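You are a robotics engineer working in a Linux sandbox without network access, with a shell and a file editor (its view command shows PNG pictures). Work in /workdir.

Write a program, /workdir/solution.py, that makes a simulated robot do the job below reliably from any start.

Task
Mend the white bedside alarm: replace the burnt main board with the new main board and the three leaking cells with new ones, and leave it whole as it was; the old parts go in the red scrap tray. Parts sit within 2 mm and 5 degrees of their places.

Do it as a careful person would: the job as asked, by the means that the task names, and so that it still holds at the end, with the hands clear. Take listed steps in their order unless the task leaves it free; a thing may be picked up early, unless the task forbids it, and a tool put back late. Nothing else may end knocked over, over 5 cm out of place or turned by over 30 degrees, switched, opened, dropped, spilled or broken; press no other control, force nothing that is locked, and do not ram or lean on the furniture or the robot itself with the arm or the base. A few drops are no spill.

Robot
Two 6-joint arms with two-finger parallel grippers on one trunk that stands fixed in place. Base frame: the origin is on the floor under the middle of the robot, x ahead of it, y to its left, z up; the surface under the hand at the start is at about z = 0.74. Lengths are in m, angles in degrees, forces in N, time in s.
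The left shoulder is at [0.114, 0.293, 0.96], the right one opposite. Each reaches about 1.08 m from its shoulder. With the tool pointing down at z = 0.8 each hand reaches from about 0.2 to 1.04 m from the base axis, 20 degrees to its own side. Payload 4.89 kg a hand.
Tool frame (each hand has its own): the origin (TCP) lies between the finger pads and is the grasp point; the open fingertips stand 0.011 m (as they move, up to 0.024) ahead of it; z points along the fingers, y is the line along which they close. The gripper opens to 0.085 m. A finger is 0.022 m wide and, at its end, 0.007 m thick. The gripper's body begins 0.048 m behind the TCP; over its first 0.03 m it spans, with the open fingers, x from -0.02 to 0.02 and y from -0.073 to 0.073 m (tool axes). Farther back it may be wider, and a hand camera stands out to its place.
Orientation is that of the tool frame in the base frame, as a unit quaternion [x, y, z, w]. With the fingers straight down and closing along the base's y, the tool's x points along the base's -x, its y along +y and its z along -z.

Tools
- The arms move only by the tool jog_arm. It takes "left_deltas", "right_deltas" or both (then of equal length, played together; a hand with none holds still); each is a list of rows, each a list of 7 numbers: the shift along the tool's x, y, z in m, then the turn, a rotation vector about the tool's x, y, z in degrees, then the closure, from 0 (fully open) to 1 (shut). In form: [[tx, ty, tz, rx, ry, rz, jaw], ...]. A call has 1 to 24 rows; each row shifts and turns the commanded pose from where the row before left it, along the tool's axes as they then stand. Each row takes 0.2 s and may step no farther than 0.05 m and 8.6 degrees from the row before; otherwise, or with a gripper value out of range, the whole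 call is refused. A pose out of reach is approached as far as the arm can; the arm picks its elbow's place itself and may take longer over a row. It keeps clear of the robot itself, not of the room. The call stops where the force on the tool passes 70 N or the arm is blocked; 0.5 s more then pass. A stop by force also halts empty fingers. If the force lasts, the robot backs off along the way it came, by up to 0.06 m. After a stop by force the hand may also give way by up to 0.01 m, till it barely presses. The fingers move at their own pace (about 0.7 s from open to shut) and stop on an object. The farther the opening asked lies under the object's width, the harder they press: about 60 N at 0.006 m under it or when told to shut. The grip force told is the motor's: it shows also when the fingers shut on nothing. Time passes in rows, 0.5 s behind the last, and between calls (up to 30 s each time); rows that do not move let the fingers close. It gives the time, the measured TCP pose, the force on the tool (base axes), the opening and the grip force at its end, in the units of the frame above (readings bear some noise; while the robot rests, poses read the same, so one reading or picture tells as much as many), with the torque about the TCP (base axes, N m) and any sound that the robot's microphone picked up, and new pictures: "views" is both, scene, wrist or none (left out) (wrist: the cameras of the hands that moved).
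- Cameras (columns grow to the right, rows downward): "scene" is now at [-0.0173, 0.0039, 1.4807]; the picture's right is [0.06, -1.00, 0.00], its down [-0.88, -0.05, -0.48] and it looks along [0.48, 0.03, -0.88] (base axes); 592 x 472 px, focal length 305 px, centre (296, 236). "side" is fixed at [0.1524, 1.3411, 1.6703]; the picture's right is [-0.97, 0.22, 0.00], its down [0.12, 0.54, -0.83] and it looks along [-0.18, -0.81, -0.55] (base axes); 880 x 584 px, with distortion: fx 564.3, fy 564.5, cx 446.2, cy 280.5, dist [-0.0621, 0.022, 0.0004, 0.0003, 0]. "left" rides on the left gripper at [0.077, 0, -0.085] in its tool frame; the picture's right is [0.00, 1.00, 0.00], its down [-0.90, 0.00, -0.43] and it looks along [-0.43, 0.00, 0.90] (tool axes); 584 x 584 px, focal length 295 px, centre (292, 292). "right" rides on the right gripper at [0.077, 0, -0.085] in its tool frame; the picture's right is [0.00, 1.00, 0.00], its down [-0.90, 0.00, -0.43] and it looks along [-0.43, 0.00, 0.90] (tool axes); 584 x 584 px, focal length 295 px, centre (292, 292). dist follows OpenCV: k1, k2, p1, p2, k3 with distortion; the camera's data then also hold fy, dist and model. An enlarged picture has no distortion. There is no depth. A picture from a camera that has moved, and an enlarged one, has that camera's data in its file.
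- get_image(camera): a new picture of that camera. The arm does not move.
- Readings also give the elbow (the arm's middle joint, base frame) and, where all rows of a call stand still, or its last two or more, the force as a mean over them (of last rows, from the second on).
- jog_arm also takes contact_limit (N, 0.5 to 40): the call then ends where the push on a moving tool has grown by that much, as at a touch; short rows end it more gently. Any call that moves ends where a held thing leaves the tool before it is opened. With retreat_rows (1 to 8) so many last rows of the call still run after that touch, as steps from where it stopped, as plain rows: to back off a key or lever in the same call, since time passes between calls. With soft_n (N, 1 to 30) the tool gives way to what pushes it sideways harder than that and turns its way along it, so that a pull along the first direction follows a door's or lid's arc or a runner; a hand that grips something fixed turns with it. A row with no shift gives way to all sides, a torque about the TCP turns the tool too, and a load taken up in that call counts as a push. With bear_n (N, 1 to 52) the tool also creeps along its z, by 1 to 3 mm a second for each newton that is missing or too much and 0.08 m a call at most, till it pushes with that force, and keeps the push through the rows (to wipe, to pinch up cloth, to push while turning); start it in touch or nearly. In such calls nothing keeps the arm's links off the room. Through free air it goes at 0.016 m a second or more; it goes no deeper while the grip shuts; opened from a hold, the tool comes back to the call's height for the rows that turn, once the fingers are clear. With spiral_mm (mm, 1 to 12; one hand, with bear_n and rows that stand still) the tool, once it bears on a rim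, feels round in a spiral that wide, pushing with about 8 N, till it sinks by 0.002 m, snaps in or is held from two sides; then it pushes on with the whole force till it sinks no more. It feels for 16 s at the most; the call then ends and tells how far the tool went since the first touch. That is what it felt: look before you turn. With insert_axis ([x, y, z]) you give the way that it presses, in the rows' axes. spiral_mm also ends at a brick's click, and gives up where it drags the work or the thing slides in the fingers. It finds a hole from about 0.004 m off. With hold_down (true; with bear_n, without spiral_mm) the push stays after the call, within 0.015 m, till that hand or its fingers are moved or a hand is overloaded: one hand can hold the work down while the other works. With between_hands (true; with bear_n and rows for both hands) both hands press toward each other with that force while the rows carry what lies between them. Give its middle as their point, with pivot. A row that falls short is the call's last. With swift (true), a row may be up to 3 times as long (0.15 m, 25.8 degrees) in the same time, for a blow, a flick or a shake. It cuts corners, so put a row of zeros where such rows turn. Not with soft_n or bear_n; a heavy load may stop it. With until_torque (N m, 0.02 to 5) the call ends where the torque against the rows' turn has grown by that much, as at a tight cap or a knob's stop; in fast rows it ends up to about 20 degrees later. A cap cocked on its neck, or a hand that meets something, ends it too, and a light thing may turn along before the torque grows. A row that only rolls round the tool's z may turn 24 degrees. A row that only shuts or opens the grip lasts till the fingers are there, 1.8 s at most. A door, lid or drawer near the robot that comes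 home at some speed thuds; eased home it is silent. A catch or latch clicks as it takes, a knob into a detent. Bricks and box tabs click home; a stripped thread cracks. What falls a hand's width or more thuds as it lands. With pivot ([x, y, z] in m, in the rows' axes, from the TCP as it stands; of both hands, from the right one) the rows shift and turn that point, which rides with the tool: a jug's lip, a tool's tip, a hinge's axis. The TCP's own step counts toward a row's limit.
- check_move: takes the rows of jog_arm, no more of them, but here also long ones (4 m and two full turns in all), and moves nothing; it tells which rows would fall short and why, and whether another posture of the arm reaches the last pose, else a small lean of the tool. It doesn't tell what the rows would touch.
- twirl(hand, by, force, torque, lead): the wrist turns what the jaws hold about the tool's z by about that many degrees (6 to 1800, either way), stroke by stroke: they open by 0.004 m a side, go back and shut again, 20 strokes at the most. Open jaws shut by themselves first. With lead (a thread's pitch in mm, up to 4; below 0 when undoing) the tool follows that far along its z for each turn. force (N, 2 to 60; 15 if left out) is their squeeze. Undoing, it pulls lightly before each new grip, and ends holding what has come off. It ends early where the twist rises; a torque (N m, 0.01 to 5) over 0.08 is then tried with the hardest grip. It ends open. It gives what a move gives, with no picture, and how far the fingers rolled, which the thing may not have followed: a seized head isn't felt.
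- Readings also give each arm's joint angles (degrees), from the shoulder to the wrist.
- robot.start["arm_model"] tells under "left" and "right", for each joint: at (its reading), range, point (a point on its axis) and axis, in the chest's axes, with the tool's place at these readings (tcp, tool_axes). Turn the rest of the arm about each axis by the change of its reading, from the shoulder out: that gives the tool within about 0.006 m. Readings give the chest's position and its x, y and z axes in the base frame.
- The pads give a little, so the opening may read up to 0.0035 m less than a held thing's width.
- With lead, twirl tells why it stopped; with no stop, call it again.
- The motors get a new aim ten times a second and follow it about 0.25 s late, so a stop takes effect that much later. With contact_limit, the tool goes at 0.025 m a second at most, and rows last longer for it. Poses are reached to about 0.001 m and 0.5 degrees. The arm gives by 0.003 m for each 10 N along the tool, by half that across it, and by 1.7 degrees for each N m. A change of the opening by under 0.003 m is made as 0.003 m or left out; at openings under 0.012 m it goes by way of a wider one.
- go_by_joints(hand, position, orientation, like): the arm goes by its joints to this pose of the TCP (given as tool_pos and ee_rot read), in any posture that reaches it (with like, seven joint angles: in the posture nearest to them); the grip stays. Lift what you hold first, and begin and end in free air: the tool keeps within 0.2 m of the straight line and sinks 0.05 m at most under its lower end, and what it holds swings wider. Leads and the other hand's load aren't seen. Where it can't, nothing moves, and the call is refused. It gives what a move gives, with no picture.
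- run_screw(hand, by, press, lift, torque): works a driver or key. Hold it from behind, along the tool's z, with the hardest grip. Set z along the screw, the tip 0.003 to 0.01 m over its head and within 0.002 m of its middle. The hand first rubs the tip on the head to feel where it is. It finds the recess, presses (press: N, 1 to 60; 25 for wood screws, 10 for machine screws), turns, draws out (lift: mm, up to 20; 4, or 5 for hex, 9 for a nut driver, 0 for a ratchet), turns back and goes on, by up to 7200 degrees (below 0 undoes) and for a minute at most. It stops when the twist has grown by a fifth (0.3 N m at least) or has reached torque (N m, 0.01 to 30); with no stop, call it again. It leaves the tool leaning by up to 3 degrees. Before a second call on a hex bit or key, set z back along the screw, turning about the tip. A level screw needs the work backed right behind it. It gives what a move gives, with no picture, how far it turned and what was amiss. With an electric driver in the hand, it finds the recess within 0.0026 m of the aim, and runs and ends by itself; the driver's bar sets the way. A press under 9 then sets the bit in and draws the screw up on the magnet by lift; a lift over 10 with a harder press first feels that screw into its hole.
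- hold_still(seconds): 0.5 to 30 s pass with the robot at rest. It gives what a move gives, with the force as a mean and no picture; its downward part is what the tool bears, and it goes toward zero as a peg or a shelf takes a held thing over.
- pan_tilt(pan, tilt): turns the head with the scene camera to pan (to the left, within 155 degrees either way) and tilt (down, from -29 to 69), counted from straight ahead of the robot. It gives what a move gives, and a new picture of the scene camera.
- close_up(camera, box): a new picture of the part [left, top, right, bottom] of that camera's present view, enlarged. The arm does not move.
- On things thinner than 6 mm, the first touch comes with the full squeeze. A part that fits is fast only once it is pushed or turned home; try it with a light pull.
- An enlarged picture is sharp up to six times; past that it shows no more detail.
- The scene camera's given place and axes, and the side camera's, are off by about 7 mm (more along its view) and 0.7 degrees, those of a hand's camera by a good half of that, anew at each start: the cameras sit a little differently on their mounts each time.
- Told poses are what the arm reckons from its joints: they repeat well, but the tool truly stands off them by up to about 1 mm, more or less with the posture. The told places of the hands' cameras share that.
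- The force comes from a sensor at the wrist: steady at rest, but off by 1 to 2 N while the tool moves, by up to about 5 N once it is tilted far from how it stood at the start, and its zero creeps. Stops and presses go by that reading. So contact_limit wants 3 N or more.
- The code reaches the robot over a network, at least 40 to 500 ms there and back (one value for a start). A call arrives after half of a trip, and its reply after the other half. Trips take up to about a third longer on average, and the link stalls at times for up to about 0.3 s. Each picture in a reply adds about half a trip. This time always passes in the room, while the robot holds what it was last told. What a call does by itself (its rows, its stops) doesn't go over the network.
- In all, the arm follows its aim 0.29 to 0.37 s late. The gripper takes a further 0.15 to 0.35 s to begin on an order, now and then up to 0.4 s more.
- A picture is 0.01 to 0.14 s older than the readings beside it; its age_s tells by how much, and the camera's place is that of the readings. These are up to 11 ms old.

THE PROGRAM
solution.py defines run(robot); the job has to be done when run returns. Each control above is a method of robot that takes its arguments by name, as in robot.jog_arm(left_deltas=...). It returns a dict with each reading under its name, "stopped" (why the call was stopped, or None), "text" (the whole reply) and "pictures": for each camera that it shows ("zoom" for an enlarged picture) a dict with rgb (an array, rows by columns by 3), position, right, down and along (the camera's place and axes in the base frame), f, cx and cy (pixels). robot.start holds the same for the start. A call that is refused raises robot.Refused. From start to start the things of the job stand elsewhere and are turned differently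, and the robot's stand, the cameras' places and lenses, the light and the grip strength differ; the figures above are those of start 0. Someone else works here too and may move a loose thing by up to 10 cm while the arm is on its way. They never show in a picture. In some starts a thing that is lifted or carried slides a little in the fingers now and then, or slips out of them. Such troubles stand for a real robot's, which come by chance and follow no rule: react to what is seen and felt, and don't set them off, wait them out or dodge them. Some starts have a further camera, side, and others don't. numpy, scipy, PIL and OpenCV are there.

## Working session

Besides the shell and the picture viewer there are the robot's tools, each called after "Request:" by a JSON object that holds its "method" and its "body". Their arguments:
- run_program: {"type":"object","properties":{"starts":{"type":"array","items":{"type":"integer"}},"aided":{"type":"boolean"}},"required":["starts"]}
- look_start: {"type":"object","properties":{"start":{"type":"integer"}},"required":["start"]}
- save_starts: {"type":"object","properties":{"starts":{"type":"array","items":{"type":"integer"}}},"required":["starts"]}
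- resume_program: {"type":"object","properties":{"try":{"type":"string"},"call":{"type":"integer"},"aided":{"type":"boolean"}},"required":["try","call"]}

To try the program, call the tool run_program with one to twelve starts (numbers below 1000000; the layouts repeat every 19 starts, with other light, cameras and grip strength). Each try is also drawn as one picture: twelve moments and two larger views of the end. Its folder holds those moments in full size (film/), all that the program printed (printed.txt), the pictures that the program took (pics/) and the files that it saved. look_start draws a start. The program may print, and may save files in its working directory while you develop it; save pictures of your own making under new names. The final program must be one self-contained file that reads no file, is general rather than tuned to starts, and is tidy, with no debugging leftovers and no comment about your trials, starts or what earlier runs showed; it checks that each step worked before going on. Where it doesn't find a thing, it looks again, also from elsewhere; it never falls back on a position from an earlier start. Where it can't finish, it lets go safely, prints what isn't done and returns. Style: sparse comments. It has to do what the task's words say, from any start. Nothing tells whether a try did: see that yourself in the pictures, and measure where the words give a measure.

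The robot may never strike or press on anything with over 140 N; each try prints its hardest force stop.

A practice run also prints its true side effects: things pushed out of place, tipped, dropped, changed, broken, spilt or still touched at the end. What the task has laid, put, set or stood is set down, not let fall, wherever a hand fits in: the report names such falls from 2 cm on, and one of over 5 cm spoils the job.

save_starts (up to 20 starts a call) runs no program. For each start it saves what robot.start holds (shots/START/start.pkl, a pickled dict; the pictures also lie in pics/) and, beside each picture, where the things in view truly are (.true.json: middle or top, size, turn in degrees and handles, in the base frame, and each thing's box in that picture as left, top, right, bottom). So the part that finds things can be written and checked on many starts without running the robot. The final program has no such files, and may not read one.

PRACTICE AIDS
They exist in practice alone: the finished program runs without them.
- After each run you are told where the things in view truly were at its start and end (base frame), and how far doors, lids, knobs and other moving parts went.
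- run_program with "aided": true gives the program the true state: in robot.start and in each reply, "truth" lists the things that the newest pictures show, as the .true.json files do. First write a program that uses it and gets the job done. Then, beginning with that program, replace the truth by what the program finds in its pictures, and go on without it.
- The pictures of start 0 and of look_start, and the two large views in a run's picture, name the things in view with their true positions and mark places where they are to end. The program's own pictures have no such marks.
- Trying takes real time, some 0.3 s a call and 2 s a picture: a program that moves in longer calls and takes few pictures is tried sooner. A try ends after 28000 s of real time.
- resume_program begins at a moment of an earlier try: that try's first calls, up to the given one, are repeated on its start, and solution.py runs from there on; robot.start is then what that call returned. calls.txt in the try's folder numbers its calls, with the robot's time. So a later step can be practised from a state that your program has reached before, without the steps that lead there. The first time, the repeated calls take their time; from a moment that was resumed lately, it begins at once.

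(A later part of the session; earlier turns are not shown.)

```bash
cd /workdir && ls && ls dev src && wc -l src/*.py && cat dev/build.py
```

```text
dev
pics
runs
shots
solution.py
src
src_v1
src_v2
start0
dev:
P2.npy
base.py
bay.py
build.py
c_job_v6.bak
cast.py
cast2.py
ck.py
d14.py
e1.py
e2.py
e3.py
e4.py
e5.py
e6.py
e7.py
e8.py
e9.py
ed.py
gaps.py
hook.py
kin.py
last.py
lib.py
mont.py
pv.py
solution_v8.py
src_v10
src_v7
src_v9
sum.py
t.py
t1.py
t10.py
t11.py
t12.py
t13.py
t14.py
t15.py
t16.py
t17.py
t18.py
t19.py
t2.py
t20.py
t21.py
t22.py
t23.py
t24.py
t25.py
t26.py
t3.py
t4.py
t5.py
t6.py
t7.py
t8.py
t9.py
vt.py
x1.py
x10.py
x11.py
x12.py
x13.py
x14.py
x2.py
x3.py
x4.py
x5.py
x6.py
x7.py
x8.py
x9.py
zfree.pkl
zfree.py

src:
a_vision.py
b_robot.py
c_job.py
  458 src/a_vision.py
  258 src/b_robot.py
  934 src/c_job.py
 1650 total
import sys
s=''.join(open('/workdir/src/'+f).read() for f in ('a_vision.py','b_robot.py','c_job.py'))
for f in sys.argv[1:]: s+= f+'\n' if '=' in f else open('/workdir/dev/'+f+'.py').read()
open('/workdir/solution.py','w').write(s); compile(s,'solution.py','exec'); print(len(s.splitlines()),'lines')
```

```bash
cd /workdir && cat src/a_vision.py
```

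```text
"""Mends the bedside alarm: new main board, new cells, old parts into the scrap tray.

The left hand holds the clock, the right hand does the work. Every part is measured by
fitting its edges to a hand-camera picture just before it is gripped or put in.
Lengths are in metres and angles in degrees; poses are 4 x 4 matrices in the base frame.
"""
import copy
from functools import partial

import cv2
import numpy as np
from numpy.linalg import inv, norm
from scipy.spatial.transform import Rotation


# Geometry

def frame(x=0.0, y=0.0, z=0.0, yaw=0.0, pitch=0.0, roll=0.0):
    pose = np.eye(4)
    pose[:3, :3] = Rotation.from_euler('ZYX', [yaw, pitch, roll], degrees=True).as_matrix()
    pose[:3, 3] = x, y, z
    return pose


def nudge(step):
    """Pose of a shift and a rotation vector in radians."""
    pose = np.eye(4)
    pose[:3, :3] = cv2.Rodrigues(np.array(step[3:], float))[0]
    pose[:3, 3] = step[:3]
    return pose


def apply(pose, points):
    return np.asarray(points, float) @ pose[:3, :3].T + pose[:3, 3]


def wrap(angle):
    return (angle + 180) % 360 - 180


def heading(pose):
    return np.degrees(np.arctan2(pose[1, 0], pose[0, 0]))


def apart(a, b):
    """Distance and angle between two poses."""
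    turn = Rotation.from_matrix(a[:3, :3].T @ b[:3, :3]).magnitude()
    return norm(a[:3, 3] - b[:3, 3]), np.degrees(turn)


def raised(pose, by):
    return frame(z=by) @ pose


def at_height(pose, z):
    return raised(pose, z - pose[2, 3])


def levelled(pose):
    return frame(*pose[:3, 3], heading(pose))


def depth(pose, box, points):
    """How far inside a box points lie, seen from above; below 0 outside it."""
    local = apply(inv(levelled(pose)), points)[..., :2]
    return np.minimum(local - box[0, :2], box[1, :2] - local).min(-1)


def raster(xs, ys, zs):
    return np.stack(np.meshgrid(xs, ys, zs, indexing='ij'), -1).astype(float)


def lattice(xs, ys, zs=0.0):
    return raster(xs, ys, zs).reshape(-1, 3)


def patch(x0, x1, y0, y1, z=0.0, step=0.005):
    return lattice(np.linspace(x0, x1, int((x1 - x0) / step) + 2),
                   np.linspace(y0, y1, int((y1 - y0) / step) + 2), z)


# Shapes. An edge sample is a row of point, tangent and the side it is seen from.

def edge(a, b, seen_from=(0, 0, 1), step=0.004):
    a, b = np.array(a, float), np.array(b, float)
    count = max(1, int(norm(b - a) / step))
    points = a + np.outer((np.arange(count) + 0.5) / count, b - a)
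    return np.hstack([points, np.tile([*(b - a) / norm(b - a), *seen_from], (count, 1))])


def rectangle(length, width, z, x=0.0, y=0.0, corner=0.001, walls=False, step=0.004):
    """Edges of a level rectangle; with walls, each is seen only from outside its wall."""
    a, b, sides = length / 2, width / 2, []
    for s in (-1, 1):
        sides.append(edge((x - a + corner, y + s * b, z), (x + a - corner, y + s * b, z),
                          (0, s, 0) if walls else (0, 0, 1), step))
        sides.append(edge((x + s * a, y - b + corner, z), (x + s * a, y + b - corner, z),
                          (s, 0, 0) if walls else (0, 0, 1), step))
    return np.vstack(sides)


def placed(pose, samples):
    turn = pose[:3, :3].T
    return np.hstack([apply(pose, samples[:, :3]), samples[:, 3:6] @ turn, samples[:, 6:] @ turn])


def border(length, width, z, step=0.01):
    return rectangle(length, width, z, step=step)[:, :3]


class Shape:
    """A part's edges and colours in its own frame, whose origin is under its middle."""

    def __init__(self, size, edges, colours):
        self.box = np.array([[-0.5, -0.5, 0], [0.5, 0.5, 1]]) * size
        self.samples = np.vstack(edges)
        self.colours = colours

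    def edges(self, eye):
        sight = eye - self.samples[:, :3]
        facing = np.sum(sight * self.samples[:, 6:], 1) / norm(sight, axis=1)
        return self.samples[facing > 0.08]


class Cylinder:
    """A cell, with the origin in its middle and x pointing to its minus end."""

    RADIUS, MINUS, BAND, PLUS = 0.00525, 0.0211, -0.0102, -0.0213

    def __init__(self, colours):
        self.box = np.array([[-1], [1]]) * [0.02225, self.RADIUS, self.RADIUS]
        self.colours = colours

    def edges(self, eye):
        middle = np.arctan2(eye[2], eye[1])
        half = np.arccos(min(1.0, self.RADIUS / norm(eye[1:])))
        out = []
        for angle in (middle - half, middle + half):
            y, z = self.RADIUS * np.cos(angle), self.RADIUS * np.sin(angle)
            out.append(edge((self.PLUS + 0.001, y, z), (self.MINUS - 0.001, y, z), step=0.0025))
        for x, count in ((self.MINUS, 5), (self.BAND, 7), (self.PLUS, 3)):
            for angle in middle + np.linspace(-0.6, 0.6, count):
                c, s = np.cos(angle), np.sin(angle)
                out.append([[x, self.RADIUS * c, self.RADIUS * s, 0, -s, c, 0, c, s]])
        return np.vstack(out)


# The clock lies on its face; its x runs from the grille to the far end, its y to the snooze bar.
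SHELL_SEAT = frame(z=0.010)
LID_SEAT = frame(0.014, 0, 0.026)
BOARD_SEAT = frame(-0.0224, 0, 0.011)
CELL_SEATS = [frame(x, -0.0005, 0.033, yaw=-90) for x in (0.038, 0.014, -0.010)]
MAT_THICKNESS = 0.011

SHELL_EDGES = np.vstack(
    [rectangle(0.15, 0.07, 0.016)]
    + [edge((x, -0.014, 0.016), (x, 0.014, 0.016), step=0.009)
       for slot in range(6) for x in -0.06125 + 0.00436 * slot + np.array([-0.001, 0.001])])
MARK_EDGES = np.vstack(
    [edge((x - 0.003, y, 0.016), (x + 0.003, y, 0.016), step=0.003)
     for x in (0.038, 0.014, -0.010) for y in (-0.00985, -0.00855)])
LID_EDGES = np.vstack([rectangle(0.075, 0.055, 0.015), rectangle(0.075, 0.055, 0, walls=True)])
CASE_FOOT = rectangle(0.15, 0.07, 0, walls=True, step=0.008)
BUZZER = frame(0.002, 0.002, 0.0105)
BOARD_EDGES = np.vstack(
    [rectangle(0.046, 0.034, 0.0016, corner=0.002, step=0.0025),
     rectangle(0.046, 0.034, 0, corner=0.002, walls=True),
     rectangle(0.022, 0.004, 0.004, y=-0.013, step=0.003)]
    + [placed(BUZZER @ frame(yaw=yaw), edge((0.006, -0.001, 0), (0.006, 0.001, 0)))
       for yaw in range(0, 360, 20)])
BOARD_PATCH = border(0.040, 0.028, 0.0016, 0.005)


def housing(z):
    return [('plain', border(0.142, 0.062, z)), ('ground', border(0.17, 0.09, 0))]


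CLOSED_CLOCK = Shape((0.15, 0.07, 0.041), [placed(SHELL_SEAT, SHELL_EDGES), CASE_FOOT,
                                           placed(LID_SEAT, LID_EDGES)], housing(0.026))
OPEN_BAY = Shape((0.15, 0.07, 0.038), [placed(SHELL_SEAT, SHELL_EDGES), CASE_FOOT], housing(0.026))
CASE = Shape((0.15, 0.07, 0.016),
             [rectangle(0.1503, 0.0702, 0.0145), rectangle(0.147, 0.0669, 0.0145, step=0.008),
              rectangle(0.124, 0.0498, 0.0061), edge((-0.027, 0.039, 0.0105), (0.027, 0.039, 0.0105))],
             housing(0.014))
SHELL = Shape((0.15, 0.07, 0.016), [SHELL_EDGES, MARK_EDGES], housing(0.016))
LID = Shape((0.075, 0.055, 0.015), [LID_EDGES],
            [('plain', border(0.065, 0.045, 0.015)), ('ground', border(0.095, 0.075, 0))])
NEW_BOARD = Shape((0.046, 0.034, 0.010), [BOARD_EDGES], [('green', BOARD_PATCH)])
OLD_BOARD = Shape((0.046, 0.034, 0.010), [BOARD_EDGES], [('dull', BOARD_PATCH)])
NEW_CELL = Cylinder([('blue', patch(-0.008, 0.019, -0.003, 0.003, 0, 0.004)),
                     ('pale', patch(-0.019, -0.014, -0.002, 0.002, 0, 0.002))])
OLD_CELL = Cylinder([('warm', patch(-0.008, -0.003, -0.002, 0.002, 0.004, 0.002)),
                     ('dull', patch(-0.02, -0.012, -0.003, 0.003, 0.004, 0.002))])
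TRAY = Shape((0.17, 0.12, 0.026), [rectangle(0.17, 0.12, 0.024, corner=0.012, step=0.008)],
             [('red', border(0.16, 0.11, 0.024)), ('ground', border(0.19, 0.14, 0.024))])
MAT = Shape((0.64, 0.32, 0), [rectangle(0.638, 0.318, 0, step=0.02)],
            [('mat', border(0.62, 0.30, 0, 0.03)), ('plain', border(0.66, 0.34, 0, 0.03))])


# Pictures

MAT_TINT = np.array([-0.31, 0.14])
LIKELY_CASTS = np.outer([-1, 0, 1, 2], [0.09, -0.06])
CONTRAST = np.array([[1 / 3, 1 / 3, 1 / 3], [1, 0, -1], [-0.5, 1, -0.5]], np.float32).T


def tint(rgb):
    """Red and blue against green, in logarithms."""
    logs = np.log(rgb + 8)
    return logs[..., [0, 2]] - logs[..., 1:2]


def colour_shares(tints):
    """How far each pixel is of each colour, from 0 to 1."""
    def ramp(value, low, high):
        return np.clip((value - low) / (high - low), 0, 1)

    r, b = tints[..., 0], tints[..., 1]
    blue = ramp(b, 0.28, 0.48) * ramp(-r, -0.2, 0)
    green = ramp(-r, 0.02, 0.15) * ramp(-b, 0.05, 0.2)
    red = ramp(r, 0.25, 0.45)
    cool = ramp(b - r, 0.18, 0.34)
    return {'blue': blue, 'green': green, 'red': red,
            'mat': cool * (1 - blue) * (1 - green),
            'plain': (1 - cool) * (1 - red) * (1 - green),
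            'pale': 1 - cool,
            'ground': (1 - red) * (0.7 + 0.3 * cool),
            'dull': (1 - cool) * (1 - red),
            'warm': ramp(r - b, 0.2, 0.45)}


class View:
    """A picture with its camera's pose and colour cast, and the boxes that may hide things in it."""

    def __init__(self, picture, blinds=(), cast=(0.0, 0.0)):
        self.pose = np.eye(4)
        axes = np.array([picture['right'], picture['down'], picture['along']]).T
        self.pose[:3, :3] = Rotation.from_matrix(axes).as_matrix()
        self.pose[:3, 3] = picture['position']
        self.f = picture['f']
        self.centre = np.array([picture['cx'], picture['cy']]) - 0.5
        self.rgb = cv2.GaussianBlur(picture['rgb'].astype(np.float32), (0, 0), 0.9)
        self.blinds, self.cast = list(blinds), cast

    def remounted(self, mount):
        other = copy.copy(self)
        other.pose = self.pose @ mount
        return other

    def without(self, blinds):
        other = copy.copy(self)
        other.blinds = self.blinds + blinds
        return other

    def pixels(self, points, mount=np.eye(4)):
        local = apply(inv(self.pose @ mount), points)
        scale = self.f / np.maximum(local[..., 2], 1e-3)
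        return self.centre + local[..., :2] * scale[..., None], scale

    def shows(self, points):
        pixels = self.pixels(points)[0]
        shown = np.all((pixels > 2) & (pixels < np.array(self.rgb.shape[1::-1]) - 3), -1)
        for pose, (low, high) in self.blinds:
            into = inv(pose)
            eye = apply(into, self.pose[:3, 3])
            ray = apply(into, points) - eye + 1e-9
            a, b = (low - eye) / ray, (high - eye) / ray
            enter, leave = np.minimum(a, b).max(-1), np.maximum(a, b).min(-1)
            shown &= (enter > leave) | (enter > 1) | (leave < 0)
        return shown

    def window(self, points):
        """The part of the picture that holds these points, as left, top, right, bottom."""
        pixels, size = self.pixels(points)[0], np.array(self.rgb.shape[1::-1])
        low = np.clip(pixels.min(0), 0, size - 50)
        return [int(v) for v in (*low, *np.clip(pixels.max(0), low + 50, size))]

    def sample(self, pixels, blur=0.0):
        rgb = cv2.GaussianBlur(self.rgb, (0, 0), blur) if blur > 0.7 else self.rgb
        return cv2.remap(rgb, pixels.astype(np.float32), None, cv2.INTER_LINEAR,
                         borderMode=cv2.BORDER_REPLICATE)


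def colour_cast(views, mat):
    """How far the mat's tint in these pictures is off its true one."""
    points = apply(mat, patch(-0.3, 0.3, -0.14, 0.14, step=0.01))
    rgb = [view.sample(view.pixels(points)[0][None])[0][view.shows(points)] for view in views]
    return np.median(tint(np.vstack(rgb)), 0) - MAT_TINT


def find_edges(view, samples, reach):
    """For each sample: the nearby image edge as a pixel and a normal, and its strength."""
    pixels, scale = view.pixels(samples[:, :3])
    along = view.pixels(samples[:, :3] + 0.0012 * samples[:, 3:6])[0] - pixels
    normal = along[:, ::-1] * [1, -1] / (norm(along, axis=1)[:, None] + 1e-9)
    span = max(2, int(np.ceil(reach * np.median(scale))))
    offsets = np.arange(-span - 2, span + 3)
    line = pixels[:, None] + offsets[:, None] * normal[:, None]
    profile = np.mean([view.sample(line + t * along[:, None]) for t in np.linspace(-1, 1, 5)], 0)
    slope = norm((profile[:, 2:] - profile[:, :-2]) @ CONTRAST, axis=2)
    slope /= profile.mean((1, 2))[:, None] + 15
    before, middle, after = slope[:, :-2], slope[:, 1:-1], slope[:, 2:]
    peaks = np.where((middle >= before) & (middle > after), middle, 0)
    best = np.argmax(np.sqrt(peaks) * np.exp(-(offsets[2:-2] / span) ** 2), 1)
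    pick = np.arange(len(best)), best
    bend = np.maximum(2 * middle[pick] - before[pick] - after[pick], 1e-6)
    shift = best - span + np.clip(0.5 * (after[pick] - before[pick]) / bend, -0.5, 0.5)
    return pixels + shift[:, None] * normal, normal, peaks[pick]


def spread(x=0.0, y=0.0, z=0.0, roll=0.0, pitch=0.0, yaw=0.0):
    return np.array([x, y, z, *np.radians([roll, pitch, yaw])])


LEVEL = spread(x=0.02, y=0.02, yaw=10)


def fit(shape, views, pose, free=LEVEL, free_mount=spread(), reach=0.003):
    """Fits a shape to pictures. Gives its pose, the share of its visible edges that were
    found (those along it count as much as those across), and the correction of the mount."""
    sigma = np.concatenate([free, free_mount])
    loose = np.flatnonzero(sigma)
    state, share = np.zeros(12), 0.0
    for window in np.geomspace(reach, 0.0008, 6):
        now, mount = pose @ nudge(state[:6]), nudge(state[6:])
        found = []
        for view in views:
            seen = view.remounted(mount)
            samples = shape.edges(apply(inv(now), seen.pose[:3, 3]))
            samples = samples[seen.shows(apply(now, samples[:, :3]))]
            if len(samples) >= 8:
                found.append((view, samples, *find_edges(seen, placed(now, samples), window)))
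        if not found:
            return pose, 0.0, np.eye(4)

        def misses(values):
            part, camera, out = pose @ nudge(values[:6]), nudge(values[6:]), []
            for view, samples, target, normal, _ in found:
                pixels, scale = view.pixels(apply(part, samples[:, :3]), camera)
                out.append(np.sum((pixels - target) * normal, 1) / scale)
            return np.concatenate(out)

        trust = np.clip(np.concatenate([f[4] for f in found]) / 0.06, 0, 1) ** 2
        miss = misses(state)
        slopes = np.array([(misses(state + 1e-5 * np.eye(12)[i]) - miss) / 1e-5 for i in loose]).T
        step = np.zeros(len(loose))
        for scale in (window / 2, window / 3, window / 4, window / 4):
            weight = trust / (1 + ((miss + slopes @ step) / scale) ** 2) ** 2 / 0.0003 ** 2
            prior = sigma[loose] ** -2
            step = -np.linalg.solve(slopes.T * weight @ slopes + np.diag(prior),
                                    slopes.T * weight @ miss + prior * state[loose])
        state[loose] += step
        hits = (np.abs(miss + slopes @ step) < 0.0005) & (trust > 0.3)
        along = np.concatenate([np.abs(f[1][:, 3]) > 0.5 for f in found])
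        share = np.mean([hits[group].sum() / max(group.sum(), 6) for group in (along, ~along)])
    return pose @ nudge(state[:6]), share, nudge(state[6:])


def best_fit(shape, views, guesses, *free, **options):
    """The pose and share of the best fit from several guesses; the first wins a tie."""
    return max((fit(shape, views, guess, *free, **options)[:2] for guess in guesses), key=lambda f: f[1])


def fit_in_fingers(shape, view, pose):
    """Fits a held part's height in the fingers; gives how far it has sunk and the share found."""
    samples = shape.edges(apply(inv(pose), view.pose[:3, 3]))
    samples = samples[view.shows(apply(pose, samples[:, :3]))]
    shown = Shape((0, 0, 0), [samples], ())
    fits = [fit(shown, [view], raised(pose, z), spread(z=0.005), reach=0.0012)
            for z in np.arange(-4, 2) * 0.002]
    strengths = [np.sqrt(find_edges(view, placed(f[0], samples), 0.0002)[2]).sum() for f in fits]
    best, share, _ = fits[np.argmax(strengths)]
    return pose[2, 3] - best[2, 3], share


class Plan:
    """The pictures redrawn from straight above, for one height."""

    def __init__(self, views, xs, ys, z):
        points = raster(xs, ys, z)[:, :, 0]
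        self.known = np.zeros(points.shape[:2], bool)
        rgb = np.zeros(points.shape, np.float32)
        tints = np.zeros((*self.known.shape, 2), np.float32)
        for view in views:
            pixels, scale = view.pixels(points)
            fresh = view.shows(points) & ~self.known
            if fresh.any():
                rgb[fresh] = view.sample(pixels, 0.4 * (xs[1] - xs[0]) * np.median(scale[fresh]))[fresh]
                tints[fresh] = tint(rgb[fresh]) - view.cast
                self.known |= fresh
        self.colours = colour_shares(tints)
        self.grey = rgb.mean(2).astype(np.uint8)
        dx, dy = np.gradient(rgb @ CONTRAST, axis=(0, 1))
        power = np.sum(dx * dx + dy * dy, 2) + (0.04 * (rgb.mean(2) + 15)) ** 2
        self.grain = np.sum(dx * dx - dy * dy, 2) / power, np.sum(2 * dx * dy, 2) / power
        self.known = cv2.erode(self.known.astype(np.uint8), np.ones((3, 3))) > 0
        self.layers = {}

    def obstacles(self):
        """Where the mat is covered, or darker than around, with a margin of two cells."""
        dark = self.grey + 8.0 < 0.75 * (cv2.medianBlur(self.grey, 15) + 8.0)
        return cv2.dilate((dark | (self.layer('mat') < 0.5)).astype(np.uint8), np.ones((5, 5))) > 0

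    def layer(self, key):
        """Evidence for a colour, or for edges whose normal lies at key * 10 degrees."""
        if key not in self.layers:
            if isinstance(key, str):
                values = self.colours[key]
            else:
                angle = np.radians(20 * key)
                values = np.maximum(self.grain[0] * np.cos(angle) + self.grain[1] * np.sin(angle), 0)
            self.layers[key] = np.where(self.known, values, 0.4).astype(np.float32)
        return self.layers[key]


def search(shape, views, guess, radius, turn=180):
    """The best level pose of a shape within a radius and a turn of a guess, and its score."""
    extent = norm(shape.box[1, :2])
    cell = np.clip(radius / 60, 0.0008, max(0.0016, extent / 40))
    pad, half = int(1.5 * extent / cell) + 3, int(radius / cell)
    ticks = np.arange(-half - pad, half + pad + 1) * cell
    xs, ys, side = guess[0, 3] + ticks, guess[1, 3] + ticks, 2 * half + 1
    plans = {}

    def evidence(points, keys):
        total = np.zeros((side, side), np.float32)
        for (x, y, z), key in zip(points, keys):
            level = round(z / 0.002)
            if level not in plans:
                plans[level] = Plan(views, xs, ys, guess[2, 3] + 0.002 * level)
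            i, j = pad + round(x / cell), pad + round(y / cell)
            total += plans[level].layer(key)[i:i + side, j:j + side]
        return total / len(points)

    samples = shape.edges(np.array([0, 0, 10.0]))
    samples = samples[np.linspace(0, len(samples) - 1, min(90, len(samples))).astype(int)]
    step = np.degrees(1.5 * cell / extent)
    best = 0.0, guess
    for yaw in heading(guess) + np.linspace(-turn, turn, 2 * int(turn / step) + 3):
        turned = placed(frame(yaw=yaw), samples)
        normals = np.degrees(np.arctan2(turned[:, 3], -turned[:, 4]))
        score = evidence(turned[:, :3], np.round(normals / 10).astype(int) % 18)
        for name, points in shape.colours:
            score *= evidence(apply(frame(yaw=yaw), points), [name] * len(points))
        i, j = np.unravel_index(np.argmax(score), score.shape)
        if score[i, j] > best[0]:
            best = score[i, j], frame(xs[pad + i], ys[pad + j], guess[2, 3], yaw)
    return best[1], best[0]


def shows_plus_signs(views, pose):
    """Whether a new cell at this pose has its red crosses on a white band at its plus end."""
    band = np.array([[x, Cylinder.RADIUS * np.sin(a), Cylinder.RADIUS * np.cos(a)]
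                     for x in np.linspace(-0.0195, -0.012, 12) for a in np.linspace(-0.8, 0.8, 14)])
    tints = np.vstack([tint(view.sample(view.pixels(apply(pose, band))[0][None])[0]) - view.cast
                       for view in views])
    redness = tints[:, 0] - np.maximum(tints[:, 1], 0)
    return np.percentile(redness, 95) > 0.25 > np.percentile(redness, 25)
```

```bash
cd /workdir && cat src/b_robot.py
```

```text
# The robot

class Trouble(Exception):
    """A step did not work out."""


class Slipped(Trouble):
    """The held part has left the fingers."""

    def __init__(self, hand, part):
        super().__init__(f'the {part.name} slipped')
        self.hand, self.part = hand, part


WIDE = 0.0855
GIVE = 0.00023
RESOLUTION = 0.001
POINTING_DOWN = frame(roll=180)
STAND_STILL = [[0] * 6] * 2


def fingertip(width):
    """How far the fingertips stand ahead of the TCP at this opening."""
    swing = np.sin(np.radians(-5.4)) + width / 0.1143
    return 0.011 + 0.05715 * (np.sqrt(1 - swing ** 2) - np.cos(np.radians(40.6)))


def grip_at(x, y, z, width, yaw=0.0, lean=0.0, along=0.0):
    """Tool pose that puts a point of the fingertips' line, this far along it, at x, y, z."""
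    return frame(x, y, z, yaw, lean) @ POINTING_DOWN @ frame(-along, 0, -fingertip(width))


class Link:
    """The robot with its latest readings and the sounds heard."""

    def __init__(self, robot):
        self.robot, self.last, self.heard = robot, robot.start, ''

    def call(self, tool, **arguments):
        try:
            reply = getattr(self.robot, tool)(**arguments)
        except self.robot.Refused as refusal:
            raise Trouble(f'{tool} was refused: {refusal}')
        if 'left_tool_pos' in reply:
            self.last = reply
        self.heard += ' '.join(line for line in reply['text'].splitlines() if 'heard' in line)
        return reply

    def close_up(self, camera, box):
        return self.call('close_up', camera=camera, box=box)['pictures']['zoom']


class Arm:
    """Joint angles for a tool pose, from the robot's arm model."""

    ELBOW, ROLL = (25, 156.5), 170

    def __init__(self, start, name):
        model, joints = start['arm_model'][name], [0, 1, 3, 4, 5, 6]
        chest = np.eye(4)
        chest[:3, :3], chest[:3, 3] = np.transpose(start['chest axes']), start['chest position']
        self.home = np.radians(model['at'])[joints]
        self.points = apply(chest, model['point'])[joints]
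        self.axes = (model['axis'] @ chest[:3, :3].T)[joints]
        self.tool = np.eye(4)
        self.tool[:3, :3], self.tool[:3, 3] = np.transpose(model['tool_axes']), model['tcp']
        self.tool = chest @ self.tool
        self.sense = np.sign(self.axes[5] @ self.tool[:3, 2])

    def solve(self, goal):
        """The joint angles that come nearest to a pose, and whether they get there."""
        angles = self.home.copy()
        angles[5] -= self.sense * np.radians(wrap(heading(goal) - heading(self.tool)))
        for _ in range(40):
            chain, points, axes = np.eye(4), [], []
            for point, axis, turn in zip(self.points, self.axes, angles - self.home):
                points.append(apply(chain, point))
                axes.append(chain[:3, :3] @ axis)
                chain = chain @ nudge([*point, *axis * turn]) @ nudge([*-point, 0, 0, 0])
            tool = chain @ self.tool
            twist = cv2.Rodrigues(goal[:3, :3] @ tool[:3, :3].T)[0].ravel()
            error = np.concatenate([goal[:3, 3] - tool[:3, 3], 0.3 * twist])
            if norm(error) < 0.001:
                break
            slopes = np.hstack([np.cross(axes, tool[:3, 3] - points), 0.3 * np.array(axes)]).T
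            step = np.linalg.solve(slopes.T @ slopes + 1e-4 * np.eye(6), slopes.T @ error)
            angles += step * min(1, 0.35 / np.abs(step).max())
        return wrap(np.degrees(angles)), norm(error) < 0.001

    def reaches(self, goal, margin=0):
        """Whether the elbow is neither stretched nor folded up at this pose."""
        angles, there = self.solve(goal)
        return there and self.ELBOW[0] + margin < angles[2] < self.ELBOW[1] - margin

    def roll(self, goal):
        """How far the wrist is turned from its middle, counted like the heading."""
        return -self.sense * self.solve(goal)[0][5]

    def within_roll(self, goal):
        roll = self.roll(goal)
        return goal @ frame(yaw=roll - np.clip(roll, -self.ROLL, self.ROLL))

    def within_reach(self, goal):
        """The pose, shifted toward the middle of the arm's range as far as is needed."""
        out = goal[:2, 3] - self.points[0, :2]
        step = frame(*out / norm(out) * (0.01 if norm(out) < 0.65 else -0.01))
        for _ in range(30):
            if self.reaches(goal, -2):
                break
            goal = step @ goal
        return goal


class Hand:
    def __init__(self, link, name, rest):
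        self.link, self.name, self.rest = link, name, rest
        self.arm = Arm(link.robot.start, name)
        self.opening = WIDE
        self.bias, self.cast = 0.0, np.zeros(2)
        self.part = self.held = None
        self.lens = View(link.robot.start['pictures'][name])
        self.camera, self.mount = inv(self.pose) @ self.lens.pose, np.eye(4)

    def reading(self, what):
        return self.link.last[f'{self.name}_{what}']

    @property
    def pose(self):
        pose = frame(*self.reading('tool_pos'))
        pose[:3, :3] = Rotation.from_quat(self.reading('ee_rot')).as_matrix()
        return raised(pose, self.bias)

    @property
    def width(self):
        return self.reading('gripper_width')

    @property
    def force(self):
        return np.array(self.reading('force'))

    @property
    def push(self):
        return self.force[2]

    def blinds(self):
        """Boxes around the gripper and what it holds."""
        inner, tip = self.width / 2, fingertip(self.width)
        body = [[(-0.039, -0.039, -0.2), (0.039, 0.039, -0.0655)],
                [(-0.012, -0.039, -0.1), (0.012, 0.039, -0.05)]]
        finger = [[(-0.012, inner, tip - 0.04), (0.012, inner + 0.009, tip)],
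                  [(-0.015, inner + 0.005, -0.03), (0.015, inner + 0.022, tip - 0.015)],
                  [(-0.021, inner + 0.002, -0.1), (0.021, 0.077, tip - 0.04)]]
        blinds = [(self.pose, box) for box in np.vstack([body, finger, np.multiply(finger, [1, -1, 1])])]
        return blinds + ([(self.pose @ self.held, 1.03 * self.part.shape.box)] if self.part else [])

    def jut(self, pose):
        """How much lower than usual the fingertips or the held part reach if it has this pose."""
        tips = apply(inv(self.held), lattice([-0.011, 0.011], 0, fingertip(self.width)))
        lowest = apply(pose, np.vstack([tips, lattice(*self.part.shape.box.T)]))[:, 2].min()
        return max(0.0, pose[2, 3] - self.part.rest - lowest)

    def photo(self, points=None):
        """A picture of the hand's camera, enlarged to these points if there are any."""
        if points is None:
            picture = self.link.call('get_image', camera=self.name)['pictures'][self.name]
        else:
            self.lens.pose = self.pose @ self.camera @ self.mount
            picture = self.link.close_up(self.name, self.lens.window(points))
        view = View(picture, self.blinds(), self.cast)
        view.pose = raised(view.pose, self.bias) @ self.mount
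        return view

    def jog(self, rows, **options):
        jaw = float(np.clip(1 - self.opening / WIDE, 0, 1))
        rows = [[*map(float, row), jaw] for row in rows]
        stopped = self.link.call('jog_arm', **{self.name + '_deltas': rows}, **options)['stopped']
        if stopped and 'left the tool' in stopped:
            self.link.call('hold_still', seconds=0.6)
            stopped = None
        if self.part and self.width < self.part.width - 0.005:
            self.part.pose = self.pose @ self.held
            part, self.part = self.part, None
            raise Slipped(self, part)
        return stopped

    def rows(self, start, goal, step):
        """Rows along the straight line, turning the way that the wrist has room for."""
        spin = wrap(heading(goal) - heading(start))
        spin += 360 * round((self.arm.roll(goal) - self.arm.roll(start) - spin) / 360)
        rest = Rotation.from_matrix((inv(start) @ frame(yaw=-spin) @ goal)[:3, :3]).as_rotvec()
        shift = goal[:3, 3] - start[:3, 3]
        count = int(max(norm(shift) / step, (abs(spin) + np.degrees(norm(rest))) / 8)) + 1
        rows, before = [], start
        for t in np.arange(1, count + 1) / count:
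            pose = frame(yaw=t * spin) @ start @ nudge([0, 0, 0, *t * rest])
            pose[:3, 3] = start[:3, 3] + t * shift
            row, before = inv(before) @ pose, pose
            rows.append([*row[:3, 3], *Rotation.from_matrix(row[:3, :3]).as_rotvec(degrees=True)])
        return rows

    def play(self, goal, step, **options):
        for _ in range(5):
            rows = self.rows(self.pose, goal, step) + STAND_STILL
            stopped = self.jog(rows[:24], **options)
            if stopped or len(rows) <= 24:
                break
        return stopped

    def move(self, goal, step=0.04):
        """Moves through free air until the hand is there."""
        for _ in range(4):
            distance, angle = apart(self.pose, goal)
            if distance < 0.003 and angle < 1.2:
                return
            stopped = self.play(goal, step)
            if stopped:
                raise Trouble(f'the {self.name} hand was stopped: {stopped}')
        raise Trouble(f'the {self.name} hand fell short')

    def settle(self, goal):
        """Takes out the last small error, in whole steps of the arm's resolution."""
        for _ in range(3):
            error = (goal - self.pose)[:3, 3] / RESOLUTION
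            shift = RESOLUTION * np.round(error) * (np.abs(error) > 0.6)
            turn = Rotation.from_matrix((inv(self.pose) @ goal)[:3, :3]).as_rotvec(degrees=True)
            turn *= np.abs(turn) > 0.45
            if not shift.any() and not turn.any():
                return
            self.jog([[*shift @ self.pose[:3, :3], *turn]] + STAND_STILL)

    def lower(self, goal, force=4.0):
        """Goes gently to a pose; gives the height that is left if it touches before."""
        touched = self.play(goal, 0.004, contact_limit=force)
        gap = self.pose[2, 3] - goal[2, 3]
        return max(0.0, gap) if touched or gap > 0.003 else 0.0

    def shift(self, up):
        """Shifts the aim up or down, whatever the load, and waits for a steady force."""
        self.jog([[*self.pose[2, :3] * up, 0, 0, 0]] + STAND_STILL)

    def load(self, force):
        """Brings the upward force on the tool to this reading."""
        for _ in range(6):
            if abs(self.push - force) < 4:
                return
            self.shift(np.clip(GIVE * (self.push - force), -0.015, 0.015))

    def set_opening(self, width):
        if width != self.opening:
            self.opening = width
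            self.jog([[0] * 6])

    def squeeze(self, width):
        """Shuts the fingers hard on something this wide; tells whether it is there."""
        self.set_opening(max(0.0, width - 0.011))
        return width - 0.0037 < self.width < width + 0.002
```

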